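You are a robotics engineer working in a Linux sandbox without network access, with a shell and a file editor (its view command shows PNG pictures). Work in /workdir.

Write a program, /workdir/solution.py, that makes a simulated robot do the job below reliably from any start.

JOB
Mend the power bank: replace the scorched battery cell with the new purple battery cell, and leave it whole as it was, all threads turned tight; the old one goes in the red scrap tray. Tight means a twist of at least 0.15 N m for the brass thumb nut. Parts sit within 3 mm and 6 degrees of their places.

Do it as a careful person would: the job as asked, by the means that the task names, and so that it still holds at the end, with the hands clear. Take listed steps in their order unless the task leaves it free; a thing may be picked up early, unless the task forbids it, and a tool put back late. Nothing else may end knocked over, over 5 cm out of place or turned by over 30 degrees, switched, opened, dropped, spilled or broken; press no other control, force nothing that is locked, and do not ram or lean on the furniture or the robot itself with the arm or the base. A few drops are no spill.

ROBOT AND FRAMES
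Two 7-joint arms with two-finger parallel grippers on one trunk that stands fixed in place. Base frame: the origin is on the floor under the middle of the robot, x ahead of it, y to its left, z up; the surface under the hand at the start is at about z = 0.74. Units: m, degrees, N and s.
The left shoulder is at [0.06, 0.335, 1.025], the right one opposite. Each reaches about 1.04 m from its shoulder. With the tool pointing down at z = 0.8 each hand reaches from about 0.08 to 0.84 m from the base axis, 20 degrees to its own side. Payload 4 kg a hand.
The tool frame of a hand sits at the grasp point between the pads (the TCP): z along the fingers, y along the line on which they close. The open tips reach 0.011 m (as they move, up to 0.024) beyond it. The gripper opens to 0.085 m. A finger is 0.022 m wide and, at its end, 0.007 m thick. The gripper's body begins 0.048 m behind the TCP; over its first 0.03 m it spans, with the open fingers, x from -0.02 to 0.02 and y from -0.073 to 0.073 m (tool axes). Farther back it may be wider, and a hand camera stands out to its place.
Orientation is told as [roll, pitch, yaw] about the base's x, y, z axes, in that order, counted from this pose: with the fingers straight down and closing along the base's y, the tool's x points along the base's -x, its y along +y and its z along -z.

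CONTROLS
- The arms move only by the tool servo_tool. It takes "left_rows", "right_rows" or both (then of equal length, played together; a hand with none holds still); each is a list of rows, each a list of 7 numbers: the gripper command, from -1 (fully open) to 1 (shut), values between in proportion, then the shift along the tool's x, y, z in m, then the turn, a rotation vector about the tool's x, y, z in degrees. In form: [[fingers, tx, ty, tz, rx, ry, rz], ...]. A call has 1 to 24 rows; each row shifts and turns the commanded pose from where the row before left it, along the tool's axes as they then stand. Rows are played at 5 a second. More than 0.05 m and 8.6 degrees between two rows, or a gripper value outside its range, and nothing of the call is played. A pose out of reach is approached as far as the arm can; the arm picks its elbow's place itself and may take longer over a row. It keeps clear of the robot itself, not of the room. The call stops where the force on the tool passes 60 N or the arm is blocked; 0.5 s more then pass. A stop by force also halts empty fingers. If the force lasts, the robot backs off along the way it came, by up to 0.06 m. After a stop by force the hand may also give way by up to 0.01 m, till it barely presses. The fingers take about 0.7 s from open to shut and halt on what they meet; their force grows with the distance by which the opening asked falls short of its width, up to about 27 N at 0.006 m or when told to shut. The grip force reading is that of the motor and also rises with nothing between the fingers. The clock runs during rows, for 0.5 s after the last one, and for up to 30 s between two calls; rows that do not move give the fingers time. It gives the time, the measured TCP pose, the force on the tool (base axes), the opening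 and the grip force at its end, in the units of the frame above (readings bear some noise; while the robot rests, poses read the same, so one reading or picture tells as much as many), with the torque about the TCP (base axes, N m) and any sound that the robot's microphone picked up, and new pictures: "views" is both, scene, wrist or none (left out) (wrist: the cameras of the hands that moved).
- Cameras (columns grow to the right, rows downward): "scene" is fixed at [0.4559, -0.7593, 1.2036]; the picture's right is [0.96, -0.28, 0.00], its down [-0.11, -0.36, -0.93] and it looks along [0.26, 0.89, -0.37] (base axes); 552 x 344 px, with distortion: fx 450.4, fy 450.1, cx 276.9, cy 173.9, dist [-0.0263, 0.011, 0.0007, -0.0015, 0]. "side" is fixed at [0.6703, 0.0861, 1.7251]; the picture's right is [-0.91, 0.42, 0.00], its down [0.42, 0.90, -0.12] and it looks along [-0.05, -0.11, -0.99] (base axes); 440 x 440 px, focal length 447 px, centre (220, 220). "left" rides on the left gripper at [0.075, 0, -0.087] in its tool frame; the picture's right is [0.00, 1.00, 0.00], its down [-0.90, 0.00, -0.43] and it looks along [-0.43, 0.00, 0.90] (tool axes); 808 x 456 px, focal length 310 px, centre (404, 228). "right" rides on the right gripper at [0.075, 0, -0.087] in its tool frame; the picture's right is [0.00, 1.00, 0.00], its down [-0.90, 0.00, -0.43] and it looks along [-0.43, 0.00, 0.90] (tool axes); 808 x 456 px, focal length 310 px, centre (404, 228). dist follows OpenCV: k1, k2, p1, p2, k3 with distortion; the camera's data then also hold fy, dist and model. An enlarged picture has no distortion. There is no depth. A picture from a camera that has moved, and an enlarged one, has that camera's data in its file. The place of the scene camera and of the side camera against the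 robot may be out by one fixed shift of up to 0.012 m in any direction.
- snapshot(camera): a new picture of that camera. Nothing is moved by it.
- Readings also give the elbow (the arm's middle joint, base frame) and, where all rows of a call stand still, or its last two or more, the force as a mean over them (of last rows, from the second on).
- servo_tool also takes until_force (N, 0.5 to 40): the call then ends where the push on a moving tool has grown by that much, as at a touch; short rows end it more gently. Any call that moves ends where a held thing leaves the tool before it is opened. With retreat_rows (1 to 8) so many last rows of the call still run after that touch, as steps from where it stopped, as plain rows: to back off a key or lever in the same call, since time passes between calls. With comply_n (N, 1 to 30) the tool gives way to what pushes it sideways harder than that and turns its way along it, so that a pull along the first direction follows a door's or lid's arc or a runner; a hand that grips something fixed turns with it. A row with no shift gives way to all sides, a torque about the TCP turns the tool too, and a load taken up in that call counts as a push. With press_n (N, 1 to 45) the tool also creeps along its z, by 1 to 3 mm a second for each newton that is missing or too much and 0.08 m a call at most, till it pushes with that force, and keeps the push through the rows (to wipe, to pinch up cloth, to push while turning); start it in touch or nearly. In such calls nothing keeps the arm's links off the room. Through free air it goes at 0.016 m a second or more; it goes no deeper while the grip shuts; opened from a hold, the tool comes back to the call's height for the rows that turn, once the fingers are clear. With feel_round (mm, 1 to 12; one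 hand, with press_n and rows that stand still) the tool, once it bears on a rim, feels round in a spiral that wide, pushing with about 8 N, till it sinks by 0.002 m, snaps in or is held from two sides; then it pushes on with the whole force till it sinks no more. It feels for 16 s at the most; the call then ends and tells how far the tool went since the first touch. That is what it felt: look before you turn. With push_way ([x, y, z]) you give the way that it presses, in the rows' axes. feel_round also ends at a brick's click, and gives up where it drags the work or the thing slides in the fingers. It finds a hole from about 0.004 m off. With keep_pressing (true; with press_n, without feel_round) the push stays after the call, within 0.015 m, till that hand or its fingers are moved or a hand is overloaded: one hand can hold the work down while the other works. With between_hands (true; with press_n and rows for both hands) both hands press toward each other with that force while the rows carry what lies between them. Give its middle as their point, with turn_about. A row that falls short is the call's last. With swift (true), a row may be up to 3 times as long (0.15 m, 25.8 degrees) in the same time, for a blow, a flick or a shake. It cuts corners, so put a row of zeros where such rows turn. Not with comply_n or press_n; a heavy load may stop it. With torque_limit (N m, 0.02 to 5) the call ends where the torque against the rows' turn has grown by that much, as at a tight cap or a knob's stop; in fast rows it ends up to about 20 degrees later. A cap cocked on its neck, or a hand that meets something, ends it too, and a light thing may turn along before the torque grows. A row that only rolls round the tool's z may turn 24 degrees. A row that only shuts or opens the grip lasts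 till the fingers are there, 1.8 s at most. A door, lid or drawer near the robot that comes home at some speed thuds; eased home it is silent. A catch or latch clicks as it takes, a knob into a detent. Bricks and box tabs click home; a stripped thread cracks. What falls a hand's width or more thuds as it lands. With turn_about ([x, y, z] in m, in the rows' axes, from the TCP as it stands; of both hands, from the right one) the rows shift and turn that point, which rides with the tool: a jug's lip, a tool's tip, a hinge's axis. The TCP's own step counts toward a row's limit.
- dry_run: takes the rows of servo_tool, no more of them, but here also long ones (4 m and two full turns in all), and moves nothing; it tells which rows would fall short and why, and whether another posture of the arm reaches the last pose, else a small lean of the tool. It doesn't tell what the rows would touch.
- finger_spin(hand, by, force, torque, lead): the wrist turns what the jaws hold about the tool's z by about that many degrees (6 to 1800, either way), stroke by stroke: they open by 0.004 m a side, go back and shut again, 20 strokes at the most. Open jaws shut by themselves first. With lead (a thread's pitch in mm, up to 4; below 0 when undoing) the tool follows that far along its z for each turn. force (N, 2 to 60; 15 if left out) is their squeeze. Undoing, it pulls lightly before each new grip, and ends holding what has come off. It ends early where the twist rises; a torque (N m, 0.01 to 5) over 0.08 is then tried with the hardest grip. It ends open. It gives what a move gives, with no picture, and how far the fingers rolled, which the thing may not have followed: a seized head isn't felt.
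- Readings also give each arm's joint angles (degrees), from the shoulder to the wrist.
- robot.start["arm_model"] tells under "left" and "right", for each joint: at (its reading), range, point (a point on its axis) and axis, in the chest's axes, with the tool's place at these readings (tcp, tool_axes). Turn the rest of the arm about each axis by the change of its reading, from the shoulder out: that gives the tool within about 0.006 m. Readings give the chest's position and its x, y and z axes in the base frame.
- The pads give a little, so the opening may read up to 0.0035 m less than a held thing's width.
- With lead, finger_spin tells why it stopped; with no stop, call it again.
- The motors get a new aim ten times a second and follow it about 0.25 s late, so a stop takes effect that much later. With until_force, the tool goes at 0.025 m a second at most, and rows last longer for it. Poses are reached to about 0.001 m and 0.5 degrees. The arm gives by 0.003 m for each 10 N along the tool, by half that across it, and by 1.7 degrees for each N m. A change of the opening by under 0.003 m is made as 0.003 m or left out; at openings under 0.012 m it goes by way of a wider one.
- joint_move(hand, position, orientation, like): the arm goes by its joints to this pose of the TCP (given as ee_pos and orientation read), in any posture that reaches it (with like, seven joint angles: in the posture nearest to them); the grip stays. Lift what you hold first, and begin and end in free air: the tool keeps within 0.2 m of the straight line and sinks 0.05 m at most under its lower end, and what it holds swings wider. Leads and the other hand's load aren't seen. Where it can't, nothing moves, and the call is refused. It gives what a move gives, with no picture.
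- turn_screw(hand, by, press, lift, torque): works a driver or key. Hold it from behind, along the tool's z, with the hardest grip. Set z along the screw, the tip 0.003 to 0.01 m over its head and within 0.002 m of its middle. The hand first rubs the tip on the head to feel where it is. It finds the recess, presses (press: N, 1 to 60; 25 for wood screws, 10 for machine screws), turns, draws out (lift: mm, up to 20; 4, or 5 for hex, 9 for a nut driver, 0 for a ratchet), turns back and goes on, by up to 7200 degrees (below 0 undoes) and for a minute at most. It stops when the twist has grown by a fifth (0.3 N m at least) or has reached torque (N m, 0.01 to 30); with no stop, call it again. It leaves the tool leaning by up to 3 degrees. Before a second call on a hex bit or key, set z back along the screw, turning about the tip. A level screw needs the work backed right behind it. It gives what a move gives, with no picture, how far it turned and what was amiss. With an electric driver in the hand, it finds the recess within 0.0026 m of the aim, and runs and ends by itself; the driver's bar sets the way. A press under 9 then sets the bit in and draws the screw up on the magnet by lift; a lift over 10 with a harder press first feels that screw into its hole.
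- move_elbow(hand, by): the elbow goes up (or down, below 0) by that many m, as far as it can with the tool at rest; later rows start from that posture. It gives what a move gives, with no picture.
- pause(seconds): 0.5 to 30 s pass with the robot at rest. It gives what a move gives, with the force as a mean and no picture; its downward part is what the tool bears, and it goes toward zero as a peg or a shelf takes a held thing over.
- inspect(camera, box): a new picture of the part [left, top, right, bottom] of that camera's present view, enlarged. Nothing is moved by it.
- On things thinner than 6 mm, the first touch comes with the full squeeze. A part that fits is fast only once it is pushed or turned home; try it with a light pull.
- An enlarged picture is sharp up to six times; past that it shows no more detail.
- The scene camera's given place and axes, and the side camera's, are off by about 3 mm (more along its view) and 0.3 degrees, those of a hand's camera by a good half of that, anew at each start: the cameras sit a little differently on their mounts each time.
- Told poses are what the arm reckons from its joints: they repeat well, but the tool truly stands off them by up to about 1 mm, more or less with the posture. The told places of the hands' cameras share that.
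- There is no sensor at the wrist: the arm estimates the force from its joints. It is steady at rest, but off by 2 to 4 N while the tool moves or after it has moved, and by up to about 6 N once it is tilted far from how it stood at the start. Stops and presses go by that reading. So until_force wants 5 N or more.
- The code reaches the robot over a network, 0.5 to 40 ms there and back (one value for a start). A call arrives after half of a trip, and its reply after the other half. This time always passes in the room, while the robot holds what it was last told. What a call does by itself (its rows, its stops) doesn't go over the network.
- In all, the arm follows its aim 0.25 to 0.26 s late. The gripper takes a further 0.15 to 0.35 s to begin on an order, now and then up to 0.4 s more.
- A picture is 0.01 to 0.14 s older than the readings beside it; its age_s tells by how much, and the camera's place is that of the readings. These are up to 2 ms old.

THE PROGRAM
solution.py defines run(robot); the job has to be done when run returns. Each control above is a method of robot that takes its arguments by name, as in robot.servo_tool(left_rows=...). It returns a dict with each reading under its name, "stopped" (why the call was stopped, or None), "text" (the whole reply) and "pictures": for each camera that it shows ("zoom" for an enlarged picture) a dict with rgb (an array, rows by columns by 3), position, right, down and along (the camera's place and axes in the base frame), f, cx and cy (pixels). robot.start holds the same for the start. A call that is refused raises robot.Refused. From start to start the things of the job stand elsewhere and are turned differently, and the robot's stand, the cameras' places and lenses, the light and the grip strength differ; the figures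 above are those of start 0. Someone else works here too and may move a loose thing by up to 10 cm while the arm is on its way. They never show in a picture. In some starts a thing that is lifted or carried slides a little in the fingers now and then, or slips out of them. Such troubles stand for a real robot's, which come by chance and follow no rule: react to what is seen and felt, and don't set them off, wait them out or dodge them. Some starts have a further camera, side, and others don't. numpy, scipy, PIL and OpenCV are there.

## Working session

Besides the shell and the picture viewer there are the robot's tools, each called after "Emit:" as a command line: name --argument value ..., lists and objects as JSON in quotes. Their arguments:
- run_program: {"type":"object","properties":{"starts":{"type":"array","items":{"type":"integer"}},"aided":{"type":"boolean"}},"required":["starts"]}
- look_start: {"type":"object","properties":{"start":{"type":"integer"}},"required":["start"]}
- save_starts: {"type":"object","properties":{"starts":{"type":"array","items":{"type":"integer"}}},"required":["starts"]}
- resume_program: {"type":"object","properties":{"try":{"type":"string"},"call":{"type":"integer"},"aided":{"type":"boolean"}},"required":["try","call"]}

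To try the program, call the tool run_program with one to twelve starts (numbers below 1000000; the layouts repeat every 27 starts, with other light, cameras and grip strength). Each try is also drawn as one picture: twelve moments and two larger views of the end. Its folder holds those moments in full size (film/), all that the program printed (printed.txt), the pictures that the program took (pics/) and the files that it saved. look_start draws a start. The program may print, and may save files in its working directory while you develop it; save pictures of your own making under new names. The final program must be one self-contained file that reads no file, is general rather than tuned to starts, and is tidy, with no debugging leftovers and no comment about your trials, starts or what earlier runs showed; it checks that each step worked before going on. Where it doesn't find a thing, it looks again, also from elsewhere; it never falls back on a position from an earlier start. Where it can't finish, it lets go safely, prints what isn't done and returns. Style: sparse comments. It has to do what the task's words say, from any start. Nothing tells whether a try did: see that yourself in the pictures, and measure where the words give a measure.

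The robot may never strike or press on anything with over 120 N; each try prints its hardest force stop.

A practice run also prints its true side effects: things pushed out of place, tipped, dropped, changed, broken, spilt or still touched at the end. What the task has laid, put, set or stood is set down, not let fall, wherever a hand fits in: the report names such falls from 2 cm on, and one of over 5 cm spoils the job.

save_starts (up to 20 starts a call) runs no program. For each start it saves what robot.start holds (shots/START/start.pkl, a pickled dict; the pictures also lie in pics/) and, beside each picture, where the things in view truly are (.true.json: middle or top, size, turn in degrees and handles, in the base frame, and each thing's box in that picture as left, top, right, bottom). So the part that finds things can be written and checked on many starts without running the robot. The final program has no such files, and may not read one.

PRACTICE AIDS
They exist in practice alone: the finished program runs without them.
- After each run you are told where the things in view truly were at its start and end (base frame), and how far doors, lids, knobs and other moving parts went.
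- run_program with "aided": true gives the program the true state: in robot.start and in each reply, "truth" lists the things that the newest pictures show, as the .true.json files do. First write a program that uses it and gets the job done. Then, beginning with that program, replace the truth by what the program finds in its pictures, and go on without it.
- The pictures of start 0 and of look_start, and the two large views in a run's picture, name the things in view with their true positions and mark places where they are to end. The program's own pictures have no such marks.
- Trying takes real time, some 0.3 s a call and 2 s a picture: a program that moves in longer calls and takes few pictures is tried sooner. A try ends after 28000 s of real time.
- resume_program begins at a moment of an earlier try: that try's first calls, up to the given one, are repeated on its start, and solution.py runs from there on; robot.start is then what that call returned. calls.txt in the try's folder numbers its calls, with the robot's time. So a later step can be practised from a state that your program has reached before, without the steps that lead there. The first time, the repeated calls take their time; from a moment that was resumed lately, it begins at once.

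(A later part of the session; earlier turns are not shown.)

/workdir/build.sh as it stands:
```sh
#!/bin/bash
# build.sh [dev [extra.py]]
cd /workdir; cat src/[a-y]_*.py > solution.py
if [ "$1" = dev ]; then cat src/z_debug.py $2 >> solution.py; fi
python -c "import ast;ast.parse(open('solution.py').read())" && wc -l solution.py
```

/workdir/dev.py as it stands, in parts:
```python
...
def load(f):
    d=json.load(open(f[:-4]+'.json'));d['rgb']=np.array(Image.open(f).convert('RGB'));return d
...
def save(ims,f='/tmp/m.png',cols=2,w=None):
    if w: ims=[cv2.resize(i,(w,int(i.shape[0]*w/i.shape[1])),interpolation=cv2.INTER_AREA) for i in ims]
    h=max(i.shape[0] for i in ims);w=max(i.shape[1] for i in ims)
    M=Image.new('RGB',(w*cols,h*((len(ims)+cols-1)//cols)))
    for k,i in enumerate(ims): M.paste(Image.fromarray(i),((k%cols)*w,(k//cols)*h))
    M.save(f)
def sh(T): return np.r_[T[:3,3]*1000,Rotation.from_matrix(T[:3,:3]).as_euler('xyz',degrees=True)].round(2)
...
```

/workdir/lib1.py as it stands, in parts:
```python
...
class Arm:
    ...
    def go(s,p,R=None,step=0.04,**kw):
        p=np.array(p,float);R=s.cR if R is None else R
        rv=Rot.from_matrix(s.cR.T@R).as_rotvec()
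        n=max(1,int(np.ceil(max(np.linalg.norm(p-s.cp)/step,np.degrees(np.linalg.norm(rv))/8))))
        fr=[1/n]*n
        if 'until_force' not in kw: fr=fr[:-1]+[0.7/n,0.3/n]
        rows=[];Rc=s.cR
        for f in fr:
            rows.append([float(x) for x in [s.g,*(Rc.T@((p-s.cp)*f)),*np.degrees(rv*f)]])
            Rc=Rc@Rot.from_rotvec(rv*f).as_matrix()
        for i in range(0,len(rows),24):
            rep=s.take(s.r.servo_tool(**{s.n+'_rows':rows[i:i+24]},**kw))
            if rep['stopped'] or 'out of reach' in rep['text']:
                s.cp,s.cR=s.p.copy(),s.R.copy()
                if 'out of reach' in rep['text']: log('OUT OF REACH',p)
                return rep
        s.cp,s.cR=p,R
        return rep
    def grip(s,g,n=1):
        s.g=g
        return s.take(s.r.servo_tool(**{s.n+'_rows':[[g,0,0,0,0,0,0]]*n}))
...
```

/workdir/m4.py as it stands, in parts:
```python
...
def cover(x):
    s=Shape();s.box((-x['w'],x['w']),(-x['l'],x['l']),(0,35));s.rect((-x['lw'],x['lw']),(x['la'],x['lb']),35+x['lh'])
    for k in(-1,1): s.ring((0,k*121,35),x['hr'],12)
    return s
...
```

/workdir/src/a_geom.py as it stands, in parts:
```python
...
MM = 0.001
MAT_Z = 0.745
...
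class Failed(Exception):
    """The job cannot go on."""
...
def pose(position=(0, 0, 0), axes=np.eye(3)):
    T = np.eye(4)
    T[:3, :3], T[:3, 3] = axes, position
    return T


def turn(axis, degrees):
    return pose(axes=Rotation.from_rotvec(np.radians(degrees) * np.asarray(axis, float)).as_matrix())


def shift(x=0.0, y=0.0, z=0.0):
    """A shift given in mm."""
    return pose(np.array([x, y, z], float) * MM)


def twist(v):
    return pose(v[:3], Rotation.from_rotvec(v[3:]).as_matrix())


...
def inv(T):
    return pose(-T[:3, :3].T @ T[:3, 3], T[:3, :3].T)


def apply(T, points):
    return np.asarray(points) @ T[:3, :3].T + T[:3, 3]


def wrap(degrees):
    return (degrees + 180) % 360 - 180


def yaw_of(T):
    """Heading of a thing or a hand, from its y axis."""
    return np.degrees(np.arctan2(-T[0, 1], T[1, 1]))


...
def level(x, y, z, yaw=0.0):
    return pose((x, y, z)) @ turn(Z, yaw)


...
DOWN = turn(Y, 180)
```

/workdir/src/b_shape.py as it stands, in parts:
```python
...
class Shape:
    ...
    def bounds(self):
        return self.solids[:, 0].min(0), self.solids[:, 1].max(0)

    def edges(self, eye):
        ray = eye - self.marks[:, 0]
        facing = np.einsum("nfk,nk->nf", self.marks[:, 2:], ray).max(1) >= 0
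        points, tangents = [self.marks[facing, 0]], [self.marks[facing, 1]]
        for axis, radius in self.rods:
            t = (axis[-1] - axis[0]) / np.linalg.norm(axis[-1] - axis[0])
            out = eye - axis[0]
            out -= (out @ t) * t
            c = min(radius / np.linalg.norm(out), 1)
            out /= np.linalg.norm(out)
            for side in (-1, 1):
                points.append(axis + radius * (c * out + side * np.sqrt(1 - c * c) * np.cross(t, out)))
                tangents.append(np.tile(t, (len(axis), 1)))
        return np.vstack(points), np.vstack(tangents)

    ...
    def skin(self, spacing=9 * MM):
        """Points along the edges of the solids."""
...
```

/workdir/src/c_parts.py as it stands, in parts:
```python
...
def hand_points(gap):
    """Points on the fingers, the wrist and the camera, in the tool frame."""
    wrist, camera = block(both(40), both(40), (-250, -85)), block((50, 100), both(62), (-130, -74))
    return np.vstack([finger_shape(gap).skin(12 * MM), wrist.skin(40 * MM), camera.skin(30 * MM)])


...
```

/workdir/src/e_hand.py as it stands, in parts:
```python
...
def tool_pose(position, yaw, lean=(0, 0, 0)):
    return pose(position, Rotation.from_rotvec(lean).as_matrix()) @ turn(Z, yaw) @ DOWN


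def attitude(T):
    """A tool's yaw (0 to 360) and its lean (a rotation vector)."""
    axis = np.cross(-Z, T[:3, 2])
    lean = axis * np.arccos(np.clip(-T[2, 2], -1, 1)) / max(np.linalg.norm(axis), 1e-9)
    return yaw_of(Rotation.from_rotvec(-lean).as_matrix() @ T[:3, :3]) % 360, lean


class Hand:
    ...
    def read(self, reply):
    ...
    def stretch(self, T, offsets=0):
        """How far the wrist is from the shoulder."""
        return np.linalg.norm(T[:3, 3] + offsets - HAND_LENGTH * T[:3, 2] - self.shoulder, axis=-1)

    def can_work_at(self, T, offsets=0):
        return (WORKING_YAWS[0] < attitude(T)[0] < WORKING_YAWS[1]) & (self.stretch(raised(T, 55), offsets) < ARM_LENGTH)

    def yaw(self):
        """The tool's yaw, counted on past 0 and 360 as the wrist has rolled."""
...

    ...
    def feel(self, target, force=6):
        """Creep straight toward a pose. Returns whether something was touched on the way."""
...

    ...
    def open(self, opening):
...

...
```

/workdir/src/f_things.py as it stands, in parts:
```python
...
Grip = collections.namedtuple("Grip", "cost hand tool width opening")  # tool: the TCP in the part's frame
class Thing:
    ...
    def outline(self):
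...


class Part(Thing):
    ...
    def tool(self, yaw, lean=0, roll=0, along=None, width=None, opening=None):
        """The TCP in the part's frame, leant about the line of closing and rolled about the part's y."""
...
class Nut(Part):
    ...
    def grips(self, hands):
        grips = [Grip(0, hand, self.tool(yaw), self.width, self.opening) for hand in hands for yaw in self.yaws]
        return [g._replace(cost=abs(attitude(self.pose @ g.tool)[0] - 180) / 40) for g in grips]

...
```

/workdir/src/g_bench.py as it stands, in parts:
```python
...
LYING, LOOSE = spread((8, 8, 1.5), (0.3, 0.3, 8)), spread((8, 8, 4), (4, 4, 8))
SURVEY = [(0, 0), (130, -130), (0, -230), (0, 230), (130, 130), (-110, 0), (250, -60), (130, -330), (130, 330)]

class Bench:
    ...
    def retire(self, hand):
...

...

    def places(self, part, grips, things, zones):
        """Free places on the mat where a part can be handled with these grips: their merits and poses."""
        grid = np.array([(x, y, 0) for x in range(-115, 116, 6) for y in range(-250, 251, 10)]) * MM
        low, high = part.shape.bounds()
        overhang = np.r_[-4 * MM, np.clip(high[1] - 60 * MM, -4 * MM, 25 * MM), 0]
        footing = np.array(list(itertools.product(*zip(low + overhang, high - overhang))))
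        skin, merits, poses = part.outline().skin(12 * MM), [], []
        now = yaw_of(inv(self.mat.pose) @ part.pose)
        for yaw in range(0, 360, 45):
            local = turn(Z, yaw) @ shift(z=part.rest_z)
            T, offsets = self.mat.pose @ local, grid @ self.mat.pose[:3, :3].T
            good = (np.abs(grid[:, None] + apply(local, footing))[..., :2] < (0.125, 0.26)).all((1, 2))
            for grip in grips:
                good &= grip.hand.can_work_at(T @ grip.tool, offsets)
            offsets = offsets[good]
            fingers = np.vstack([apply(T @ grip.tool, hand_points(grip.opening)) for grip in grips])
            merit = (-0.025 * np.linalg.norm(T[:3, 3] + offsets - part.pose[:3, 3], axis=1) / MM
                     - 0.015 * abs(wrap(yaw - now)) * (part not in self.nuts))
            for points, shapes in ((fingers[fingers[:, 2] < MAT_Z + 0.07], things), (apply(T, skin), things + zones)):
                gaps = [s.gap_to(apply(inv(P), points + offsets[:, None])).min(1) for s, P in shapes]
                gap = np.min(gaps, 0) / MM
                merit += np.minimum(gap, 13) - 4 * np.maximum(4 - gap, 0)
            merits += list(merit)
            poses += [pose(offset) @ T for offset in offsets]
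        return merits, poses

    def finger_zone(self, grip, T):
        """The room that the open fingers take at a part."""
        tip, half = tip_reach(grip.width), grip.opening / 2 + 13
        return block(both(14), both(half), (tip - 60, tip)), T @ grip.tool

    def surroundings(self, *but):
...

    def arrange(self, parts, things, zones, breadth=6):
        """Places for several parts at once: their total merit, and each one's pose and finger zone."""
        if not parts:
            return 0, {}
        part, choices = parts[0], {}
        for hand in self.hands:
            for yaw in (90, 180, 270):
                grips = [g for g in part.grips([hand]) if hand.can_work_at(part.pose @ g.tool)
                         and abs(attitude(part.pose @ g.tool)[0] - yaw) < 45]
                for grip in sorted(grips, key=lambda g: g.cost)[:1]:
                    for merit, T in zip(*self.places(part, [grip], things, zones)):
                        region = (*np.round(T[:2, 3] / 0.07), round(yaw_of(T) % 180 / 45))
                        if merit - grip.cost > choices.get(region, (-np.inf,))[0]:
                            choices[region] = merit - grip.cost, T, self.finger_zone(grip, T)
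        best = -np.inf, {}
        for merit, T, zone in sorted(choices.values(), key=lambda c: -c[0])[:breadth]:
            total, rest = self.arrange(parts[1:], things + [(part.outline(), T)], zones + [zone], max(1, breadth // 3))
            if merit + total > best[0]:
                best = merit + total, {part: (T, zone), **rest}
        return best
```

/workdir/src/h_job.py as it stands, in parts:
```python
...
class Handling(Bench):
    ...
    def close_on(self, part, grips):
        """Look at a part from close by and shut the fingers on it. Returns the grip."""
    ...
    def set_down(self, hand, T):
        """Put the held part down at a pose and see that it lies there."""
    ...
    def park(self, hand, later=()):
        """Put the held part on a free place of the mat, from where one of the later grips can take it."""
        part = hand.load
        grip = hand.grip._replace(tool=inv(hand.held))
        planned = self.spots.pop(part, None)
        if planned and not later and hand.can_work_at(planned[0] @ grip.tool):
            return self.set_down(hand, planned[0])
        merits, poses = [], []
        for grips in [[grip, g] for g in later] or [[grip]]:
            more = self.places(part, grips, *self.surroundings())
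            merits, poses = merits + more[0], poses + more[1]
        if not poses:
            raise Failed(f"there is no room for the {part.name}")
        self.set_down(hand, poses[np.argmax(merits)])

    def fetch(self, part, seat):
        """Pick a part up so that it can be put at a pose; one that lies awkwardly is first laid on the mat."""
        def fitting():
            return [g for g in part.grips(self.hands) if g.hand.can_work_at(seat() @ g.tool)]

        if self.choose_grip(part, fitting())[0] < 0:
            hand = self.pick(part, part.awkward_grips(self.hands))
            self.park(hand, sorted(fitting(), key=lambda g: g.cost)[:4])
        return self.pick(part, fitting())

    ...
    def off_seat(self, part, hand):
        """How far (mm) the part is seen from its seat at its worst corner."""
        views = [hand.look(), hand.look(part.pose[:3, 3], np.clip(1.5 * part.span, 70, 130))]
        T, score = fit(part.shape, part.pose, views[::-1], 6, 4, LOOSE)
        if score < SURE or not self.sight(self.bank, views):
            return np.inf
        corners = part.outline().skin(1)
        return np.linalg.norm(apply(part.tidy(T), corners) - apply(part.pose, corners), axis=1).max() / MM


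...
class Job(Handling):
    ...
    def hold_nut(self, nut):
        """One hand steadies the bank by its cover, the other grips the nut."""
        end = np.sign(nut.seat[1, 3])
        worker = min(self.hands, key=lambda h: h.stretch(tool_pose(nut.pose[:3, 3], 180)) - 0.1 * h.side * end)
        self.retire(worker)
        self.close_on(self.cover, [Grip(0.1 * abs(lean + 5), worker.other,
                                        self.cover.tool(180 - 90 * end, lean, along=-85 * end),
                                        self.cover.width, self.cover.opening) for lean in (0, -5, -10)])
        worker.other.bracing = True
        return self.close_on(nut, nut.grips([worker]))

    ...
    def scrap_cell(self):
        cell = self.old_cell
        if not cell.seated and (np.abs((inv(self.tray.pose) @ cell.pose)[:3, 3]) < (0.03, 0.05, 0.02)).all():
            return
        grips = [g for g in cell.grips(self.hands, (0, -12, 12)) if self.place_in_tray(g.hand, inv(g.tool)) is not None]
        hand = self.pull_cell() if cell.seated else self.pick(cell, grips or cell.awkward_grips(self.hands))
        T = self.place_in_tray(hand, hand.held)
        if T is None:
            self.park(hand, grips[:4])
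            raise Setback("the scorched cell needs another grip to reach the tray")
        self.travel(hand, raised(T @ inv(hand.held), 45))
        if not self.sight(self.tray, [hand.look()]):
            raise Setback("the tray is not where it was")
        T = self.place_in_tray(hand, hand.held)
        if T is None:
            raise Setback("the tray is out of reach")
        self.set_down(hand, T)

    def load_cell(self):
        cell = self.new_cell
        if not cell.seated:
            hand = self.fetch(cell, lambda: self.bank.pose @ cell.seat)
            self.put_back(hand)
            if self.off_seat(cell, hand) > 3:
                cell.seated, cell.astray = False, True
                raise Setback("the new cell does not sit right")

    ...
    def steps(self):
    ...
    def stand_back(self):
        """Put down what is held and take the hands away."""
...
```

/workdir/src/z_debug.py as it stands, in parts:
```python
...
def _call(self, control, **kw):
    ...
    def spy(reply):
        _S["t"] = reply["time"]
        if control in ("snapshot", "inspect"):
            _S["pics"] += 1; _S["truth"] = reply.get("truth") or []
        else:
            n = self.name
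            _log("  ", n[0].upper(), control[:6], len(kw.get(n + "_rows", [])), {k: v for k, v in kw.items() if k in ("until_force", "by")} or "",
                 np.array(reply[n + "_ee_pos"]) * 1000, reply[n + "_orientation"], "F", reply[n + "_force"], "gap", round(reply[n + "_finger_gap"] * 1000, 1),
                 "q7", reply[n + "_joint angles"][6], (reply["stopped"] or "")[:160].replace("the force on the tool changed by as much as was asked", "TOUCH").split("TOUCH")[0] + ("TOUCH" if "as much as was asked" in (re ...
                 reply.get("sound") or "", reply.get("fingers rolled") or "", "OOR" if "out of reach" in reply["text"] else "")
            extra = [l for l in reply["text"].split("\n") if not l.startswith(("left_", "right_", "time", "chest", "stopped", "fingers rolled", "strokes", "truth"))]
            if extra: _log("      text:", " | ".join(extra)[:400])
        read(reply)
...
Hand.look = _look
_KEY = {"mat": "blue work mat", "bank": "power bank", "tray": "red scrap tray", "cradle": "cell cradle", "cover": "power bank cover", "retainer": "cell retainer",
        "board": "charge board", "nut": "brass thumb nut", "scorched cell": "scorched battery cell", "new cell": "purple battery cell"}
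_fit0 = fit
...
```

```bash
cd /workdir && cat > fake.py <<'E'
import sys,time
exec(open('/workdir/dev.py').read())
def layout(k):
    seen={}
    for f in glob.glob(f'/workdir/shots/{k}/pics/*.true.json'):
        for t in json.load(open(f))['things']:
            if 'centre' in t: seen[t['name']]=t
    b=seen['power bank cover']['centre'];P={}
    P['bank']=level(b[0],b[1],MAT_Z);P['mat']=level(b[0]+.01,b[1],MAT_Z);P['cradle']=level(b[0]+.07,b[1]-.2,MAT_Z)
    t=seen.get('red scrap tray',dict(centre=[b[0]+.082,b[1]+.19],yaw=-90));P['tray']=level(*t['centre'][:2],MAT_Z,t['yaw']+90)
    t=seen['purple battery cell'];P['new cell']=level(*t['centre'],t['yaw']+90)
    return P
class Fake:
    class Refused(Exception): pass
    def __init__(s,k):
        s.start=pickle.load(open(f'/workdir/shots/{k}/start.pkl','rb'));s.r=dict(s.start);s.t=0;s.T={};s.width=0;s.maxs=0
        for n in('left','right'):
            s.T[n]=pose(s.r[n+'_ee_pos'],Rotation.from_euler('xyz',s.r[n+'_orientation'],degrees=True).as_matrix())@DOWN
        s.yaw={}
    def rep(s,**k):
        for n,T in s.T.items():
            s.r[n+'_ee_pos']=list(T[:3,3]);s.r[n+'_orientation']=list(Rotation.from_matrix((T@DOWN)[:3,:3]).as_euler('xyz',degrees=True))
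            if n in s.yaw: s.r[n+'_joint angles']=[0]*6+[(s.yaw[n]-200)*.8 if n=='right' else (160-s.yaw[n])*.8]
        return {**s.r,'text':'','stopped':None,'time':s.t,**k}
    def joint_move(s,hand,position,orientation,like):
        s.T[hand]=tool_pose(position,orientation[2]);s.yaw[hand]=orientation[2];s.t+=14;return s.rep()
    def servo_tool(s,left_rows=None,right_rows=None,**k):
        n,rows=('left',left_rows) if left_rows else ('right',right_rows);assert 1<=len(rows)<=24
        for r in rows:
            assert np.linalg.norm(r[1:4])<=.05 and (np.linalg.norm(r[4:])<=8.6 or (np.linalg.norm(r[4:6])<1e-6 and abs(r[6])<24)) and -1<=r[0]<=1,r
            s.T[n]=s.T[n]@twist(np.r_[r[1:4],np.radians(r[4:])]);s.yaw[n]+=wrap(attitude(s.T[n])[0]-s.yaw[n])
            assert abs(s.yaw[n]-(200 if n=='right' else 160))<165,s.yaw
            h=getattr(job,n);st=h.stretch(s.T[n]);s.maxs=max(s.maxs,st)
            if st>.735: print('   OUT OF REACH',n,sh(s.T[n]),round(st,3))
        g=(1-rows[-1][0])/2*85;s.r[n+'_finger_gap']=(max(g,(h.load and h.grip.width) or s.widths.get(n,0)) if g==0 else g)*MM
        s.t+=.2*len(rows)+.6;return s.rep()
    def finger_spin(s,hand,by,**k):
        s.t+=50
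        if by>0: s.r[hand+'_finger_gap']=.036;return s.rep(stopped='the twist rose to the torque asked for')
        return s.rep()
class V:
    def colour_match(s,*a): return 1
    def share(s,c,p): return float(np.linalg.norm(p.mean(0)[:2]-job.bank.pose[:2,3])>.03)
def look(s,*a): global npic;npic+=1;return V()
Hand.look=look;Hand.calibrate=lambda s:True
def lower(s,target,forces=0): s.feel(target);return 0
Hand.lower=lower
def fit(shape,T,views,play,*a,**k):
    if play>100:
        for t in [job.mat,job.bank,job.tray,job.cradle,job.new_cell]:
            if t.shape is shape: return P[t.name],1
        if shape is job.cover.shape: return P['bank']@job.cover.seat,1
    return T,1
cg=Job.choose_grip
def choose(s,part,grips):
    t=time.time();r=cg(s,part,grips)
    if r[1]:
        robot.widths[r[1].hand.name]=r[1].width
        if V1 or r[0]<4 or part is s.new_cell: print('   grip',part.name,round(r[0],1),r[1].hand.name,'cost',round(r[1].cost,1),'yaw/lean',round(attitude(part.pose@r[1].tool)[0]),np.degrees(attitude(part.pose@r[1].tool)[1]),r[1].opening,f'{time.time()-t:.1f}s')
    else: print('   no grip',part.name)
    return r
Job.choose_grip=choose
def plan_view(job,extra):
    im=np.full((640,420,3),235,np.uint8)
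    def px(p): q=apply(inv(job.mat.pose),p);return np.c_[q[:,0]*1000+150,320-q[:,1]*1000].astype(np.int32)
    def poly(s,T,c,fill=True):
        h=cv2.convexHull(px(apply(T,s.skin(1))));cv2.fillConvexPoly(im,h,c) if fill else cv2.polylines(im,[h],True,c)
    poly(job.mat.outline(),job.mat.pose,(120,160,220))
    for t,c in((job.bank,(40,40,40)),(job.tray,(200,40,40)),(job.cradle,(240,170,190)),(job.new_cell,(140,60,200))): poly(t.outline(),t.pose,c)
    for p,(T,z) in job.spots.items(): poly(p.outline(),T,dict(cover=(150,150,150),retainer=(255,255,240),board=(30,130,60),nut=(230,200,0))[p.name]);poly(*z,(0,0,0),False)
    cv2.putText(im,extra,(5,20),0,.7,(0,0,0),2);return im
pl=Job.plan_places
def plan(s):
    t=time.time();pl(s);ims.append(plan_view(s,str(k)));print(f'   plan {time.time()-t:.1f}s',len(s.spots))
Job.plan_places=plan
ims=[];V1=len(sys.argv)==2
for k in map(int,sys.argv[1:]) if len(sys.argv)>1 else range(27):
    P=layout(k);robot=Fake(k);robot.widths={};job=Job(robot);npic=0;print('layout',k)
    for name,step in job.steps():
        try: step()
        except (Setback,Failed) as e: print('   FAIL',name,e);break
    job.stand_back();print(f'   time {robot.t:.0f} pics {npic} max stretch {robot.maxs:.3f}')
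save(ims,cols=min(7,len(ims)),w=280)
E
python fake.py 0
```

```text
layout 0
   plan 141.1s 5
   grip cover 7.3 left cost 0.0 yaw/lean 270 [-5.  0.  0.] 51 0.0s
   grip nut 7.4 right cost 0.0 yaw/lean 180 [ 0.  0. -0.] 35 0.0s
   grip cover 7.4 right cost 0.0 yaw/lean 90 [ 5. -0.  0.] 51 0.0s
   grip nut 7.3 left cost 0.0 yaw/lean 180 [ 0.  0. -0.] 35 0.0s
   grip cover 6.8 right cost 0.0 yaw/lean 270 [-0.  0.  0.] 51 0.0s
   grip board 7.0 right cost 0.0 yaw/lean 180 [ 0.  0. -0.] 37 0.0s
   grip retainer 7.0 right cost 0.0 yaw/lean 270 [-0.  0.  0.] 35 0.0s
   grip scorched cell 6.8 left cost 1.2 yaw/lean 270 [-12.   0.   0.] 28 0.0s
   grip new cell -42.8 right cost 2.4 yaw/lean 235 [ 19.66  -13.766   0.   ] 28 0.0s
   grip new cell 7.3 right cost 5.0 yaw/lean 238 [ 12.809 -23.893   0.   ] 28 0.2s
   grip new cell 7.3 right cost 1.2 yaw/lean 180 [ -0. -12.   0.] 28 0.0s
   grip retainer 7.4 left cost 0.0 yaw/lean 270 [-0.  0.  0.] 35 0.0s
   grip retainer 7.4 left cost 0.0 yaw/lean 270 [-0.  0.  0.] 35 0.0s
   grip board 4.8 right cost 0.0 yaw/lean 180 [ 0.  0. -0.] 37 0.0s
   grip board 4.8 right cost 0.0 yaw/lean 180 [ 0.  0. -0.] 37 0.0s
   grip cover 7.4 right cost 0.0 yaw/lean 270 [-0.  0.  0.] 51 0.0s
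   grip cover 7.4 right cost 0.0 yaw/lean 270 [-0.  0.  0.] 51 0.0s
   grip nut 7.4 right cost 1.5 yaw/lean 240 [-0.  0.  0.] 35 0.0s
   grip nut 7.4 right cost 1.5 yaw/lean 240 [-0.  0.  0.] 35 0.0s
   grip cover 7.3 left cost 0.0 yaw/lean 270 [-5.  0.  0.] 51 0.0s
   grip nut 7.4 right cost 0.0 yaw/lean 180 [ 0.  0. -0.] 35 0.0s
   grip nut 7.4 left cost 1.5 yaw/lean 120 [ 0.  0. -0.] 35 0.0s
   grip nut 7.4 left cost 1.5 yaw/lean 120 [ 0.  0. -0.] 35 0.0s
   grip cover 7.4 right cost 0.0 yaw/lean 90 [ 5. -0.  0.] 51 0.0s
   grip nut 7.3 left cost 0.0 yaw/lean 180 [ 0.  0. -0.] 35 0.0s
   time 893 pics 56 max stretch 0.727
```

```bash
cd /workdir && python - <<'E'
s=open('src/g_bench.py').read()
a=s.index('    def places(self'); b=s.index('    def finger_zone')
s=s[:a]+'''    def room_map(self, shapes):
        """Signed distances from the shapes' footprints, on a mm grid round the mat's middle."""
        free = np.ones((2 * MAP_HALF, 2 * MAP_HALF), np.uint8)
        for shape, T in shapes:
            corners = apply(inv(self.mat.pose) @ T, shape.corners())[:, 1::-1] / MM + MAP_HALF
            cv2.fillConvexPoly(free, cv2.convexHull(corners.astype(np.int32)), 0)
        return cv2.distanceTransform(free, cv2.DIST_L2, 3) - cv2.distanceTransform(1 - free, cv2.DIST_L2, 3)

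    def places(self, part, grips, finger_map, part_map):
        """Rows of merit, x, y and yaw for places on the mat where a part can be handled with these grips."""
        grid = np.array([(x, y) for x in range(-114, 115, 4) for y in range(-248, 249, 8)])
        low, high = np.array(part.shape.bounds()) / MM
        overhang = np.r_[-4, np.clip(high[1] - 60, -4, 25), 0]
        footing = np.array(list(itertools.product(*zip(low + overhang, high - overhang)))) * MM
        area = np.array([(x, y, 0) for x in np.linspace(low[0], high[0], 3)
                         for y in np.linspace(low[1], high[1], 3 + int(high[1] / 8))]) * MM
        now, rows = inv(self.mat.pose) @ part.pose, []
        for yaw in range(0, 360, 45):
            T = turn(Z, yaw) @ shift(z=part.rest_z)
            spots = grid[(np.abs(grid) + np.abs(apply(T, footing))[:, :2].max(0) / MM < (125, 260)).all(1)]
            for grip in grips:
                spots = spots[grip.hand.can_work_at(self.mat.pose @ T @ grip.tool, spots @ self.mat.pose[:3, :2].T * MM)]
            fingers = np.vstack([apply(T @ grip.tool, hand_points(grip.opening)) for grip in grips])
            merit = -0.025 * np.linalg.norm(spots - now[:2, 3] / MM, axis=1) - 0.015 * abs(wrap(yaw - yaw_of(now)))
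            for points, room in ((fingers[fingers[:, 2] < 42 * MM], finger_map), (apply(T, area), part_map)):
                cells = np.unique(np.round(points[:, :2] / MM).astype(int), axis=0) + spots[:, None] + MAP_HALF
                gap = room[cells[..., 0], cells[..., 1]].min(1)
                merit += np.minimum(gap, 13) - 4 * np.maximum(4 - gap, 0)
            rows.append(np.c_[merit, spots, np.full(len(spots), yaw)])
        return np.vstack(rows)

    def on_mat(self, part, row):
        return self.mat.pose @ shift(row[1], row[2], part.rest_z) @ turn(Z, row[3])

'''+s[b:]
a=s.index('    def arrange(self')
s=s[:a]+'''    def arrange(self, parts, things, zones, breadth=9):
        """Places for several parts at once: their total merit, and each one's pose and finger zone."""
        if not parts:
            return 0, {}
        part, choices, maps = parts[0], {}, (self.room_map(things), self.room_map(things + zones))
        for hand, yaw in itertools.product(self.hands, (180,) if part in self.nuts else (90, 180, 270)):
            grips = [g for g in part.grips([hand]) if hand.can_work_at(part.pose @ g.tool)
                     and abs(attitude(part.pose @ g.tool)[0] - yaw) < 45
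                     and (part not in self.nuts or hand is self.worker_for(part))]
            for grip in sorted(grips, key=lambda g: g.cost)[:1]:
                rows = self.places(part, [grip], *maps)
                for row in rows[np.argsort(rows[:, 0])[-400:]] - (grip.cost, 0, 0, 0):
                    region = row[1] // 60, row[2] // 80, row[3] % 180
                    choices[region] = max(choices.get(region, (row, grip)), (row, grip), key=lambda c: c[0][0])
        best = -np.inf, {}
        for row, grip in sorted(choices.values(), key=lambda c: -c[0][0])[:breadth]:
            T = self.on_mat(part, row)
            zone = self.finger_zone(grip, T)
            total, rest = self.arrange(parts[1:], things + [(part.outline(), T)], zones + [zone], max(1, breadth // 3))
            if row[0] + total > best[0]:
                best = row[0] + total, {part: (T, zone), **rest}
        return best

    def worker_for(self, nut):
        return self.left if nut.seat[1, 3] > 0 else self.right
'''
s=s.replace('SURVEY = [','MAP_HALF = 480\nSURVEY = [')
open('src/g_bench.py','w').write(s)
def sub(f,a,b):
    s=open(f).read(); assert s.count(a)==1,(f,a,s.count(a)); open(f,'w').write(s.replace(a,b))
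sub('src/b_shape.py','''    def edges(self, eye):''','''    def corners(self):
        return np.array(list(itertools.product(*zip(*self.bounds()))))

    def edges(self, eye):''')
f='src/h_job.py'
sub(f,'''        merits, poses = [], []
        for grips in [[grip, g] for g in later] or [[grip]]:
            more = self.places(part, grips, *self.surroundings())
            merits, poses = merits + more[0], poses + more[1]
        if not poses:
            raise Failed(f"there is no room for the {part.name}")
        self.set_down(hand, poses[np.argmax(merits)])
''','''        things, zones = self.surroundings()
        maps = self.room_map(things), self.room_map(things + zones)
        rows = np.vstack([self.places(part, [grip, other], *maps) for other in later or [grip]])
        if not len(rows):
            raise Failed(f"there is no room for the {part.name}")
        self.set_down(hand, self.on_mat(part, rows[rows[:, 0].argmax()]))
''')
sub(f,'''        end = np.sign(nut.seat[1, 3])
        worker = min(self.hands, key=lambda h: h.stretch(tool_pose(nut.pose[:3, 3], 180)) - 0.1 * h.side * end)
        self.retire(worker)
        self.close_on(self.cover, [Grip(0.1 * abs(lean + 5), worker.other,
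                                        self.cover.tool(180 - 90 * end, lean, along=-85 * end),
''','''        worker = self.worker_for(nut)
        self.close_on(self.cover, [Grip(0.1 * abs(lean + 5), worker.other,
                                        self.cover.tool(180 - 90 * worker.side, lean, along=-85 * worker.side),
''')
sub(f,"corners = part.outline().skin(1)","corners = part.shape.corners()")
sub('src/f_things.py',"abs(attitude(self.pose @ g.tool)[0] - 180) / 40","abs(attitude(self.pose @ g.tool)[0] - 180) / 60")
E
python fake.py $(seq 0 26) > /tmp/fake.txt 2>&1; cat /tmp/fake.txt | cut -c1-140
```

```text
layout 0
   plan 2.0s 5
   grip new cell -42.8 right cost 2.4 yaw/lean 235 [ 19.66  -13.766   0.   ] 28 0.0s
   grip new cell 7.3 right cost 5.0 yaw/lean 238 [ 12.809 -23.893   0.   ] 28 0.2s
   grip new cell 7.4 left cost 0.0 yaw/lean 180 [ 0.  0. -0.] 28 0.0s
   time 899 pics 56 max stretch 0.729
layout 1
   plan 1.2s 5
   no grip new cell
   grip new cell 7.0 left cost 3.6 yaw/lean 144 [-21.16  -29.125   0.   ] 28 0.1s
   grip new cell -15.1 right cost 1.8 yaw/lean 270 [-18.   0.   0.] 28 0.0s
   time 889 pics 56 max stretch 0.728
layout 2
   plan 2.5s 5
   grip new cell 7.2 left cost 0.6 yaw/lean 147 [-3.268 -5.032  0.   ] 28 0.0s
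   grip new cell 7.2 left cost 0.6 yaw/lean 147 [-3.268 -5.032  0.   ] 28 0.0s
   time 853 pics 54 max stretch 0.716
layout 3
   plan 3.1s 5
   grip new cell 7.4 right cost 0.0 yaw/lean 168 [ 0.  0. -0.] 28 0.0s
   grip new cell 7.4 right cost 0.0 yaw/lean 168 [ 0.  0. -0.] 28 0.0s
   time 873 pics 54 max stretch 0.727
layout 4
   plan 1.6s 5
   grip new cell -14.8 right cost 1.8 yaw/lean 77 [17.539 -4.049  0.   ] 28 0.0s
   grip new cell 7.0 right cost 3.2 yaw/lean 78 [  2.983 -13.981   0.   ] 28 0.3s
   grip new cell 4.8 right cost 0.0 yaw/lean 270 [-0.  0.  0.] 28 0.0s
   time 896 pics 56 max stretch 0.729
layout 5
   plan 1.6s 5
   grip new cell 7.4 right cost 0.0 yaw/lean 83 [ 0. -0.  0.] 28 0.0s
   grip new cell 7.4 right cost 0.0 yaw/lean 83 [ 0. -0.  0.] 28 0.0s
   time 869 pics 53 max stretch 0.726
layout 6
   plan 2.5s 5
   grip new cell 7.4 right cost 0.0 yaw/lean 88 [ 0. -0.  0.] 28 0.0s
   grip new cell 7.4 right cost 0.0 yaw/lean 88 [ 0. -0.  0.] 28 0.0s
   time 869 pics 54 max stretch 0.724
layout 7
   plan 2.5s 5
   grip new cell -7.3 right cost 0.0 yaw/lean 187 [-0.  0.  0.] 28 0.1s
   grip new cell 7.4 right cost 2.0 yaw/lean 97 [ 0.  0. -0.] 76 0.1s
   grip new cell 7.5 right cost 0.0 yaw/lean 225 [-0.  0.  0.] 28 0.0s
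   time 894 pics 56 max stretch 0.706
layout 8
   plan 2.9s 5
   grip new cell 2.8 right cost 0.0 yaw/lean 80 [ 0. -0.  0.] 28 0.1s
   grip new cell 2.8 right cost 0.0 yaw/lean 80 [ 0. -0.  0.] 28 0.1s
   time 869 pics 54 max stretch 0.700
layout 9
   plan 2.1s 5
   grip new cell -20.4 left cost 1.8 yaw/lean 95 [-17.932  -1.569   0.   ] 28 0.1s
   grip new cell 6.8 right cost 2.6 yaw/lean 95 [  1.133 -12.951   0.   ] 28 0.3s
   grip new cell 4.8 right cost 0.0 yaw/lean 90 [ 0. -0.  0.] 28 0.1s
   time 881 pics 56 max stretch 0.727
layout 10
   plan 1.8s 5
   grip new cell 7.2 right cost 1.2 yaw/lean 226 [ 8.632 -8.336  0.   ] 28 0.0s
   grip new cell 7.2 right cost 1.2 yaw/lean 226 [ 8.632 -8.336  0.   ] 28 0.0s
   time 871 pics 54 max stretch 0.717
layout 11
   plan 2.2s 5
   grip new cell 2.5 right cost 0.6 yaw/lean 71 [ 5.673 -1.953  0.   ] 28 0.0s
   grip new cell 2.5 right cost 0.6 yaw/lean 71 [ 5.673 -1.953  0.   ] 28 0.0s
   time 870 pics 54 max stretch 0.727
layout 12
   plan 2.5s 5
   grip new cell 7.3 right cost 1.2 yaw/lean 124 [ 9.948  6.71  -0.   ] 28 0.0s
   grip new cell 7.3 right cost 1.2 yaw/lean 124 [ 9.948  6.71  -0.   ] 28 0.0s
   time 868 pics 54 max stretch 0.715
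layout 13
   plan 2.1s 5
   no grip new cell
   grip new cell 3.6 left cost 7.4 yaw/lean 185 [  4.706 -53.795   0.   ] 76 0.1s
   grip new cell 7.3 left cost 0.6 yaw/lean 135 [-4.243 -4.243  0.   ] 28 0.0s
   time 880 pics 56 max stretch 0.710
layout 14
   plan 2.6s 5
   grip new cell 5.3 right cost 2.4 yaw/lean 240 [ 20.785 -12.      0.   ] 28 0.0s
   grip new cell 5.3 right cost 2.4 yaw/lean 240 [ 20.785 -12.      0.   ] 28 0.0s
   time 877 pics 54 max stretch 0.658
layout 15
   plan 2.4s 5
   grip new cell 7.4 right cost 1.2 yaw/lean 177 [ -0.628 -11.984   0.   ] 28 0.0s
   grip new cell 7.4 right cost 1.2 yaw/lean 177 [ -0.628 -11.984   0.   ] 28 0.0s
   time 867 pics 54 max stretch 0.709
layout 16
   plan 1.7s 5
   grip new cell 7.4 right cost 2.4 yaw/lean 154 [-10.521 -21.571   0.   ] 28 0.0s
   grip new cell 7.4 right cost 2.4 yaw/lean 154 [-10.521 -21.571   0.   ] 28 0.0s
   time 879 pics 54 max stretch 0.729
layout 17
   plan 2.4s 5
   grip cover 3.2 right cost 0.0 yaw/lean 270 [-0.  0.  0.] 51 0.0s
   grip new cell 7.4 right cost 2.4 yaw/lean 206 [ 10.521 -21.571   0.   ] 28 0.0s
   grip new cell 7.4 right cost 2.4 yaw/lean 206 [ 10.521 -21.571   0.   ] 28 0.0s
   time 882 pics 54 max stretch 0.722
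layout 18
   plan 1.7s 5
   grip new cell 7.4 right cost 0.0 yaw/lean 213 [-0.  0.  0.] 28 0.0s
   grip new cell 7.4 right cost 0.0 yaw/lean 213 [-0.  0.  0.] 28 0.0s
   time 871 pics 54 max stretch 0.652
layout 19
   plan 2.4s 5
   grip cover 3.3 left cost 0.5 yaw/lean 270 [-10.   0.   0.] 51 0.0s
   grip new cell -7.0 right cost 2.4 yaw/lean 164 [ -6.615 -23.07    0.   ] 28 0.0s
   grip new cell 7.4 right cost 2.0 yaw/lean 74 [ 0. -0.  0.] 76 0.1s
   grip new cell 4.8 right cost 0.0 yaw/lean 270 [-0.  0.  0.] 28 0.1s
   grip cover 3.3 left cost 0.5 yaw/lean 270 [-10.   0.   0.] 51 0.0s
   time 890 pics 56 max stretch 0.727
layout 20
   plan 3.7s 5
   grip new cell 6.2 right cost 1.8 yaw/lean 127 [-14.375 -10.833   0.   ] 28 0.1s
   grip new cell 6.2 right cost 1.8 yaw/lean 127 [-14.375 -10.833   0.   ] 28 0.1s
   time 867 pics 54 max stretch 0.644
layout 21
   plan 2.5s 5
   grip new cell 7.4 right cost 0.0 yaw/lean 110 [ 0.  0. -0.] 28 0.0s
   grip new cell 7.4 right cost 0.0 yaw/lean 110 [ 0.  0. -0.] 28 0.0s
   time 871 pics 54 max stretch 0.701
layout 22
   plan 2.0s 5
   no grip new cell
   grip new cell 3.8 right cost 7.4 yaw/lean 168 [-11.227 -52.82    0.   ] 76 0.8s
   grip new cell 7.4 right cost 0.0 yaw/lean 180 [ 0.  0. -0.] 28 0.0s
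   time 895 pics 56 max stretch 0.729
layout 23
   plan 3.4s 5
   no grip new cell
   grip new cell 7.4 right cost 1.8 yaw/lean 186 [  1.882 -17.901   0.   ] 28 0.0s
   grip new cell 7.4 right cost 0.0 yaw/lean 180 [ 0.  0. -0.] 28 0.0s
   time 879 pics 56 max stretch 0.727
layout 24
   plan 1.3s 5
   grip new cell 3.1 right cost 0.0 yaw/lean 161 [ 0.  0. -0.] 28 0.0s
   grip new cell 3.1 right cost 0.0 yaw/lean 161 [ 0.  0. -0.] 28 0.0s
   time 871 pics 54 max stretch 0.729
layout 25
   plan 1.6s 5
   grip new cell 7.2 right cost 1.2 yaw/lean 110 [-11.276  -4.104   0.   ] 28 0.1s
   grip new cell 7.2 right cost 1.2 yaw/lean 110 [-11.276  -4.104   0.   ] 28 0.1s
   time 876 pics 54 max stretch 0.704
layout 26
   plan 2.6s 5
   grip new cell 5.5 right cost 2.4 yaw/lean 204 [  9.762 -21.925   0.   ] 28 0.0s
   grip new cell 5.5 right cost 2.4 yaw/lean 204 [  9.762 -21.925   0.   ] 28 0.0s
   time 876 pics 54 max stretch 0.658
```

View /tmp/m.png

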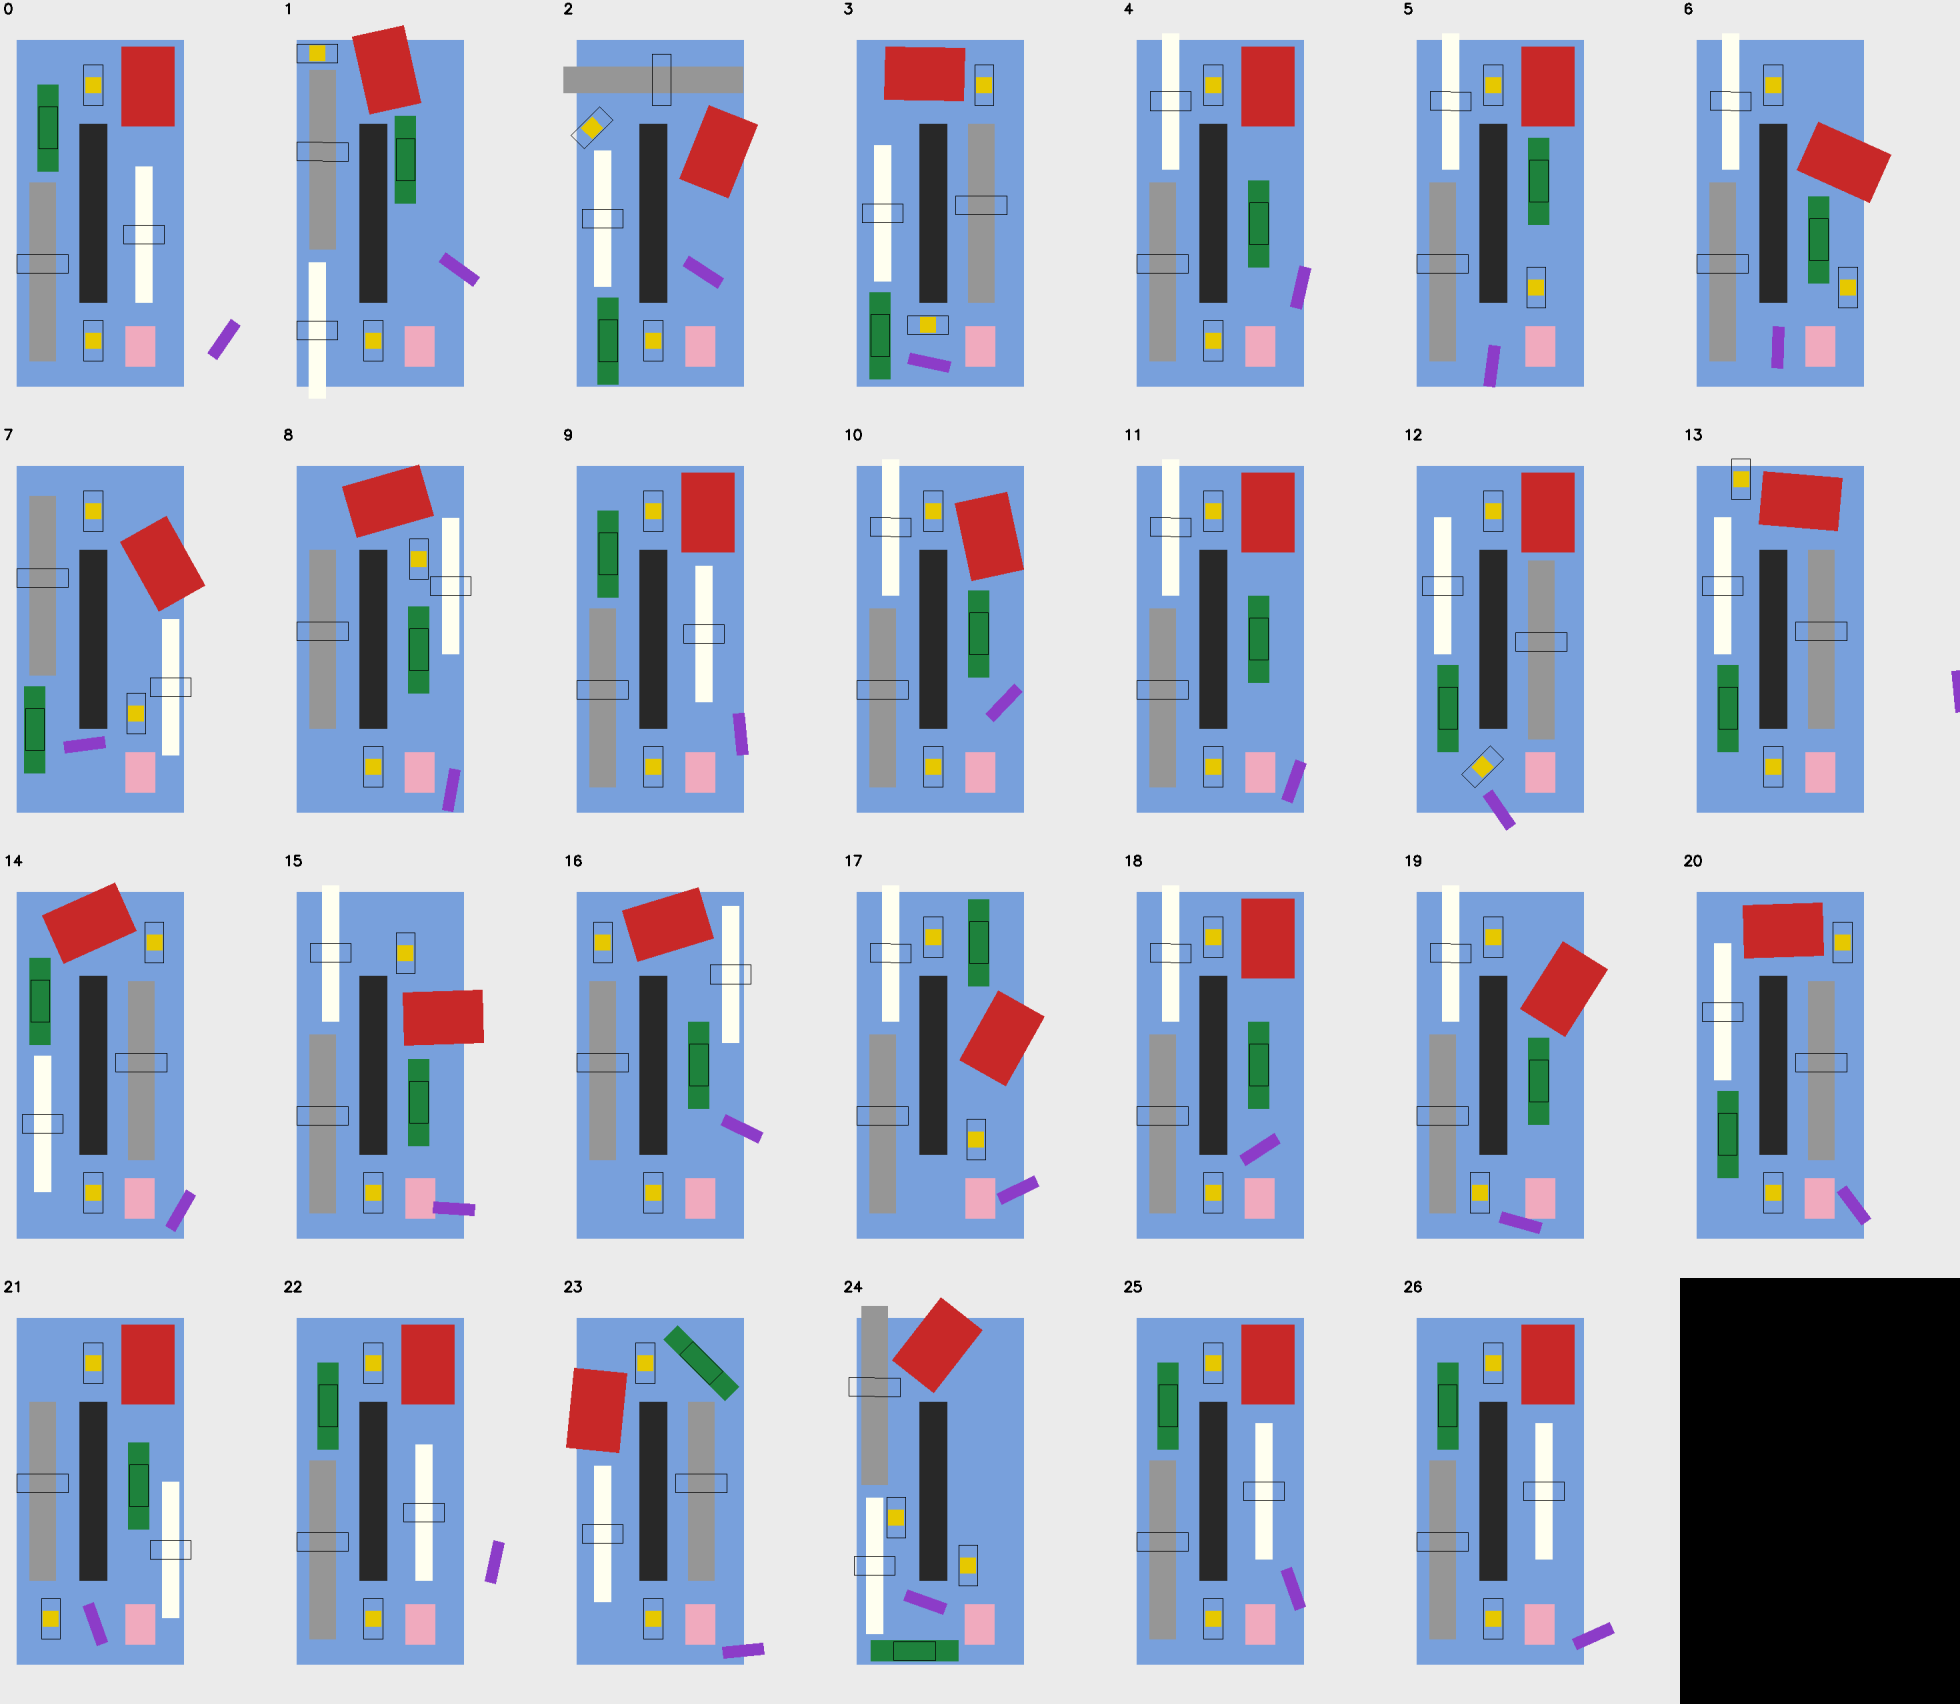

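```bash
cd /workdir && sed -i 's/self.park(hand, sorted(fitting(), key=lambda g: g.cost)\[:4\])/self.park(hand, fitting())/; s/self.park(hand, grips\[:4\])/self.park(hand, grips)/' src/h_job.py && python - <<'E'
def sub(f,a,b):
    s=open(f).read(); assert s.count(a)==1,(f,a,s.count(a)); open(f,'w').write(s.replace(a,b))
sub('src/h_job.py',"self.places(part, [grip, other], *maps) for other in later or [grip]])","self.places(part, [grip, other], *maps) - (other.cost, 0, 0, 0) for other in later or [grip]])")
E
python fake.py 1 13 22 0 | grep -v "plan"; cat > stop1.py <<'E'
_steps0 = Job.steps
Job.steps = lambda self: _steps0(self)[:1]
E
./build.sh dev stop1.py
```

```text
layout 1
   no grip new cell
   grip new cell 7.0 left cost 3.6 yaw/lean 144 [-21.16  -29.125   0.   ] 28 0.1s
   grip new cell 6.4 right cost 2.4 yaw/lean 180 [ -0. -24.   0.] 28 0.0s
   time 885 pics 56 max stretch 0.728
layout 13
   no grip new cell
   grip new cell 3.6 left cost 7.4 yaw/lean 185 [  4.706 -53.795   0.   ] 76 0.1s
   grip new cell 7.3 left cost 0.6 yaw/lean 135 [-4.243 -4.243  0.   ] 28 0.0s
   time 880 pics 56 max stretch 0.710
layout 22
   no grip new cell
   grip new cell 3.8 right cost 7.4 yaw/lean 168 [-11.227 -52.82    0.   ] 76 0.9s
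   grip new cell 7.4 right cost 0.0 yaw/lean 180 [ 0.  0. -0.] 28 0.0s
   time 895 pics 56 max stretch 0.729
layout 0
   grip new cell -42.8 right cost 2.4 yaw/lean 235 [ 19.66  -13.766   0.   ] 28 0.0s
   grip new cell 7.3 right cost 5.0 yaw/lean 238 [ 12.809 -23.893   0.   ] 28 0.2s
   grip new cell 7.4 right cost 0.0 yaw/lean 180 [ 0.  0. -0.] 28 0.0s
   time 886 pics 56 max stretch 0.729
1609 solution.py
```

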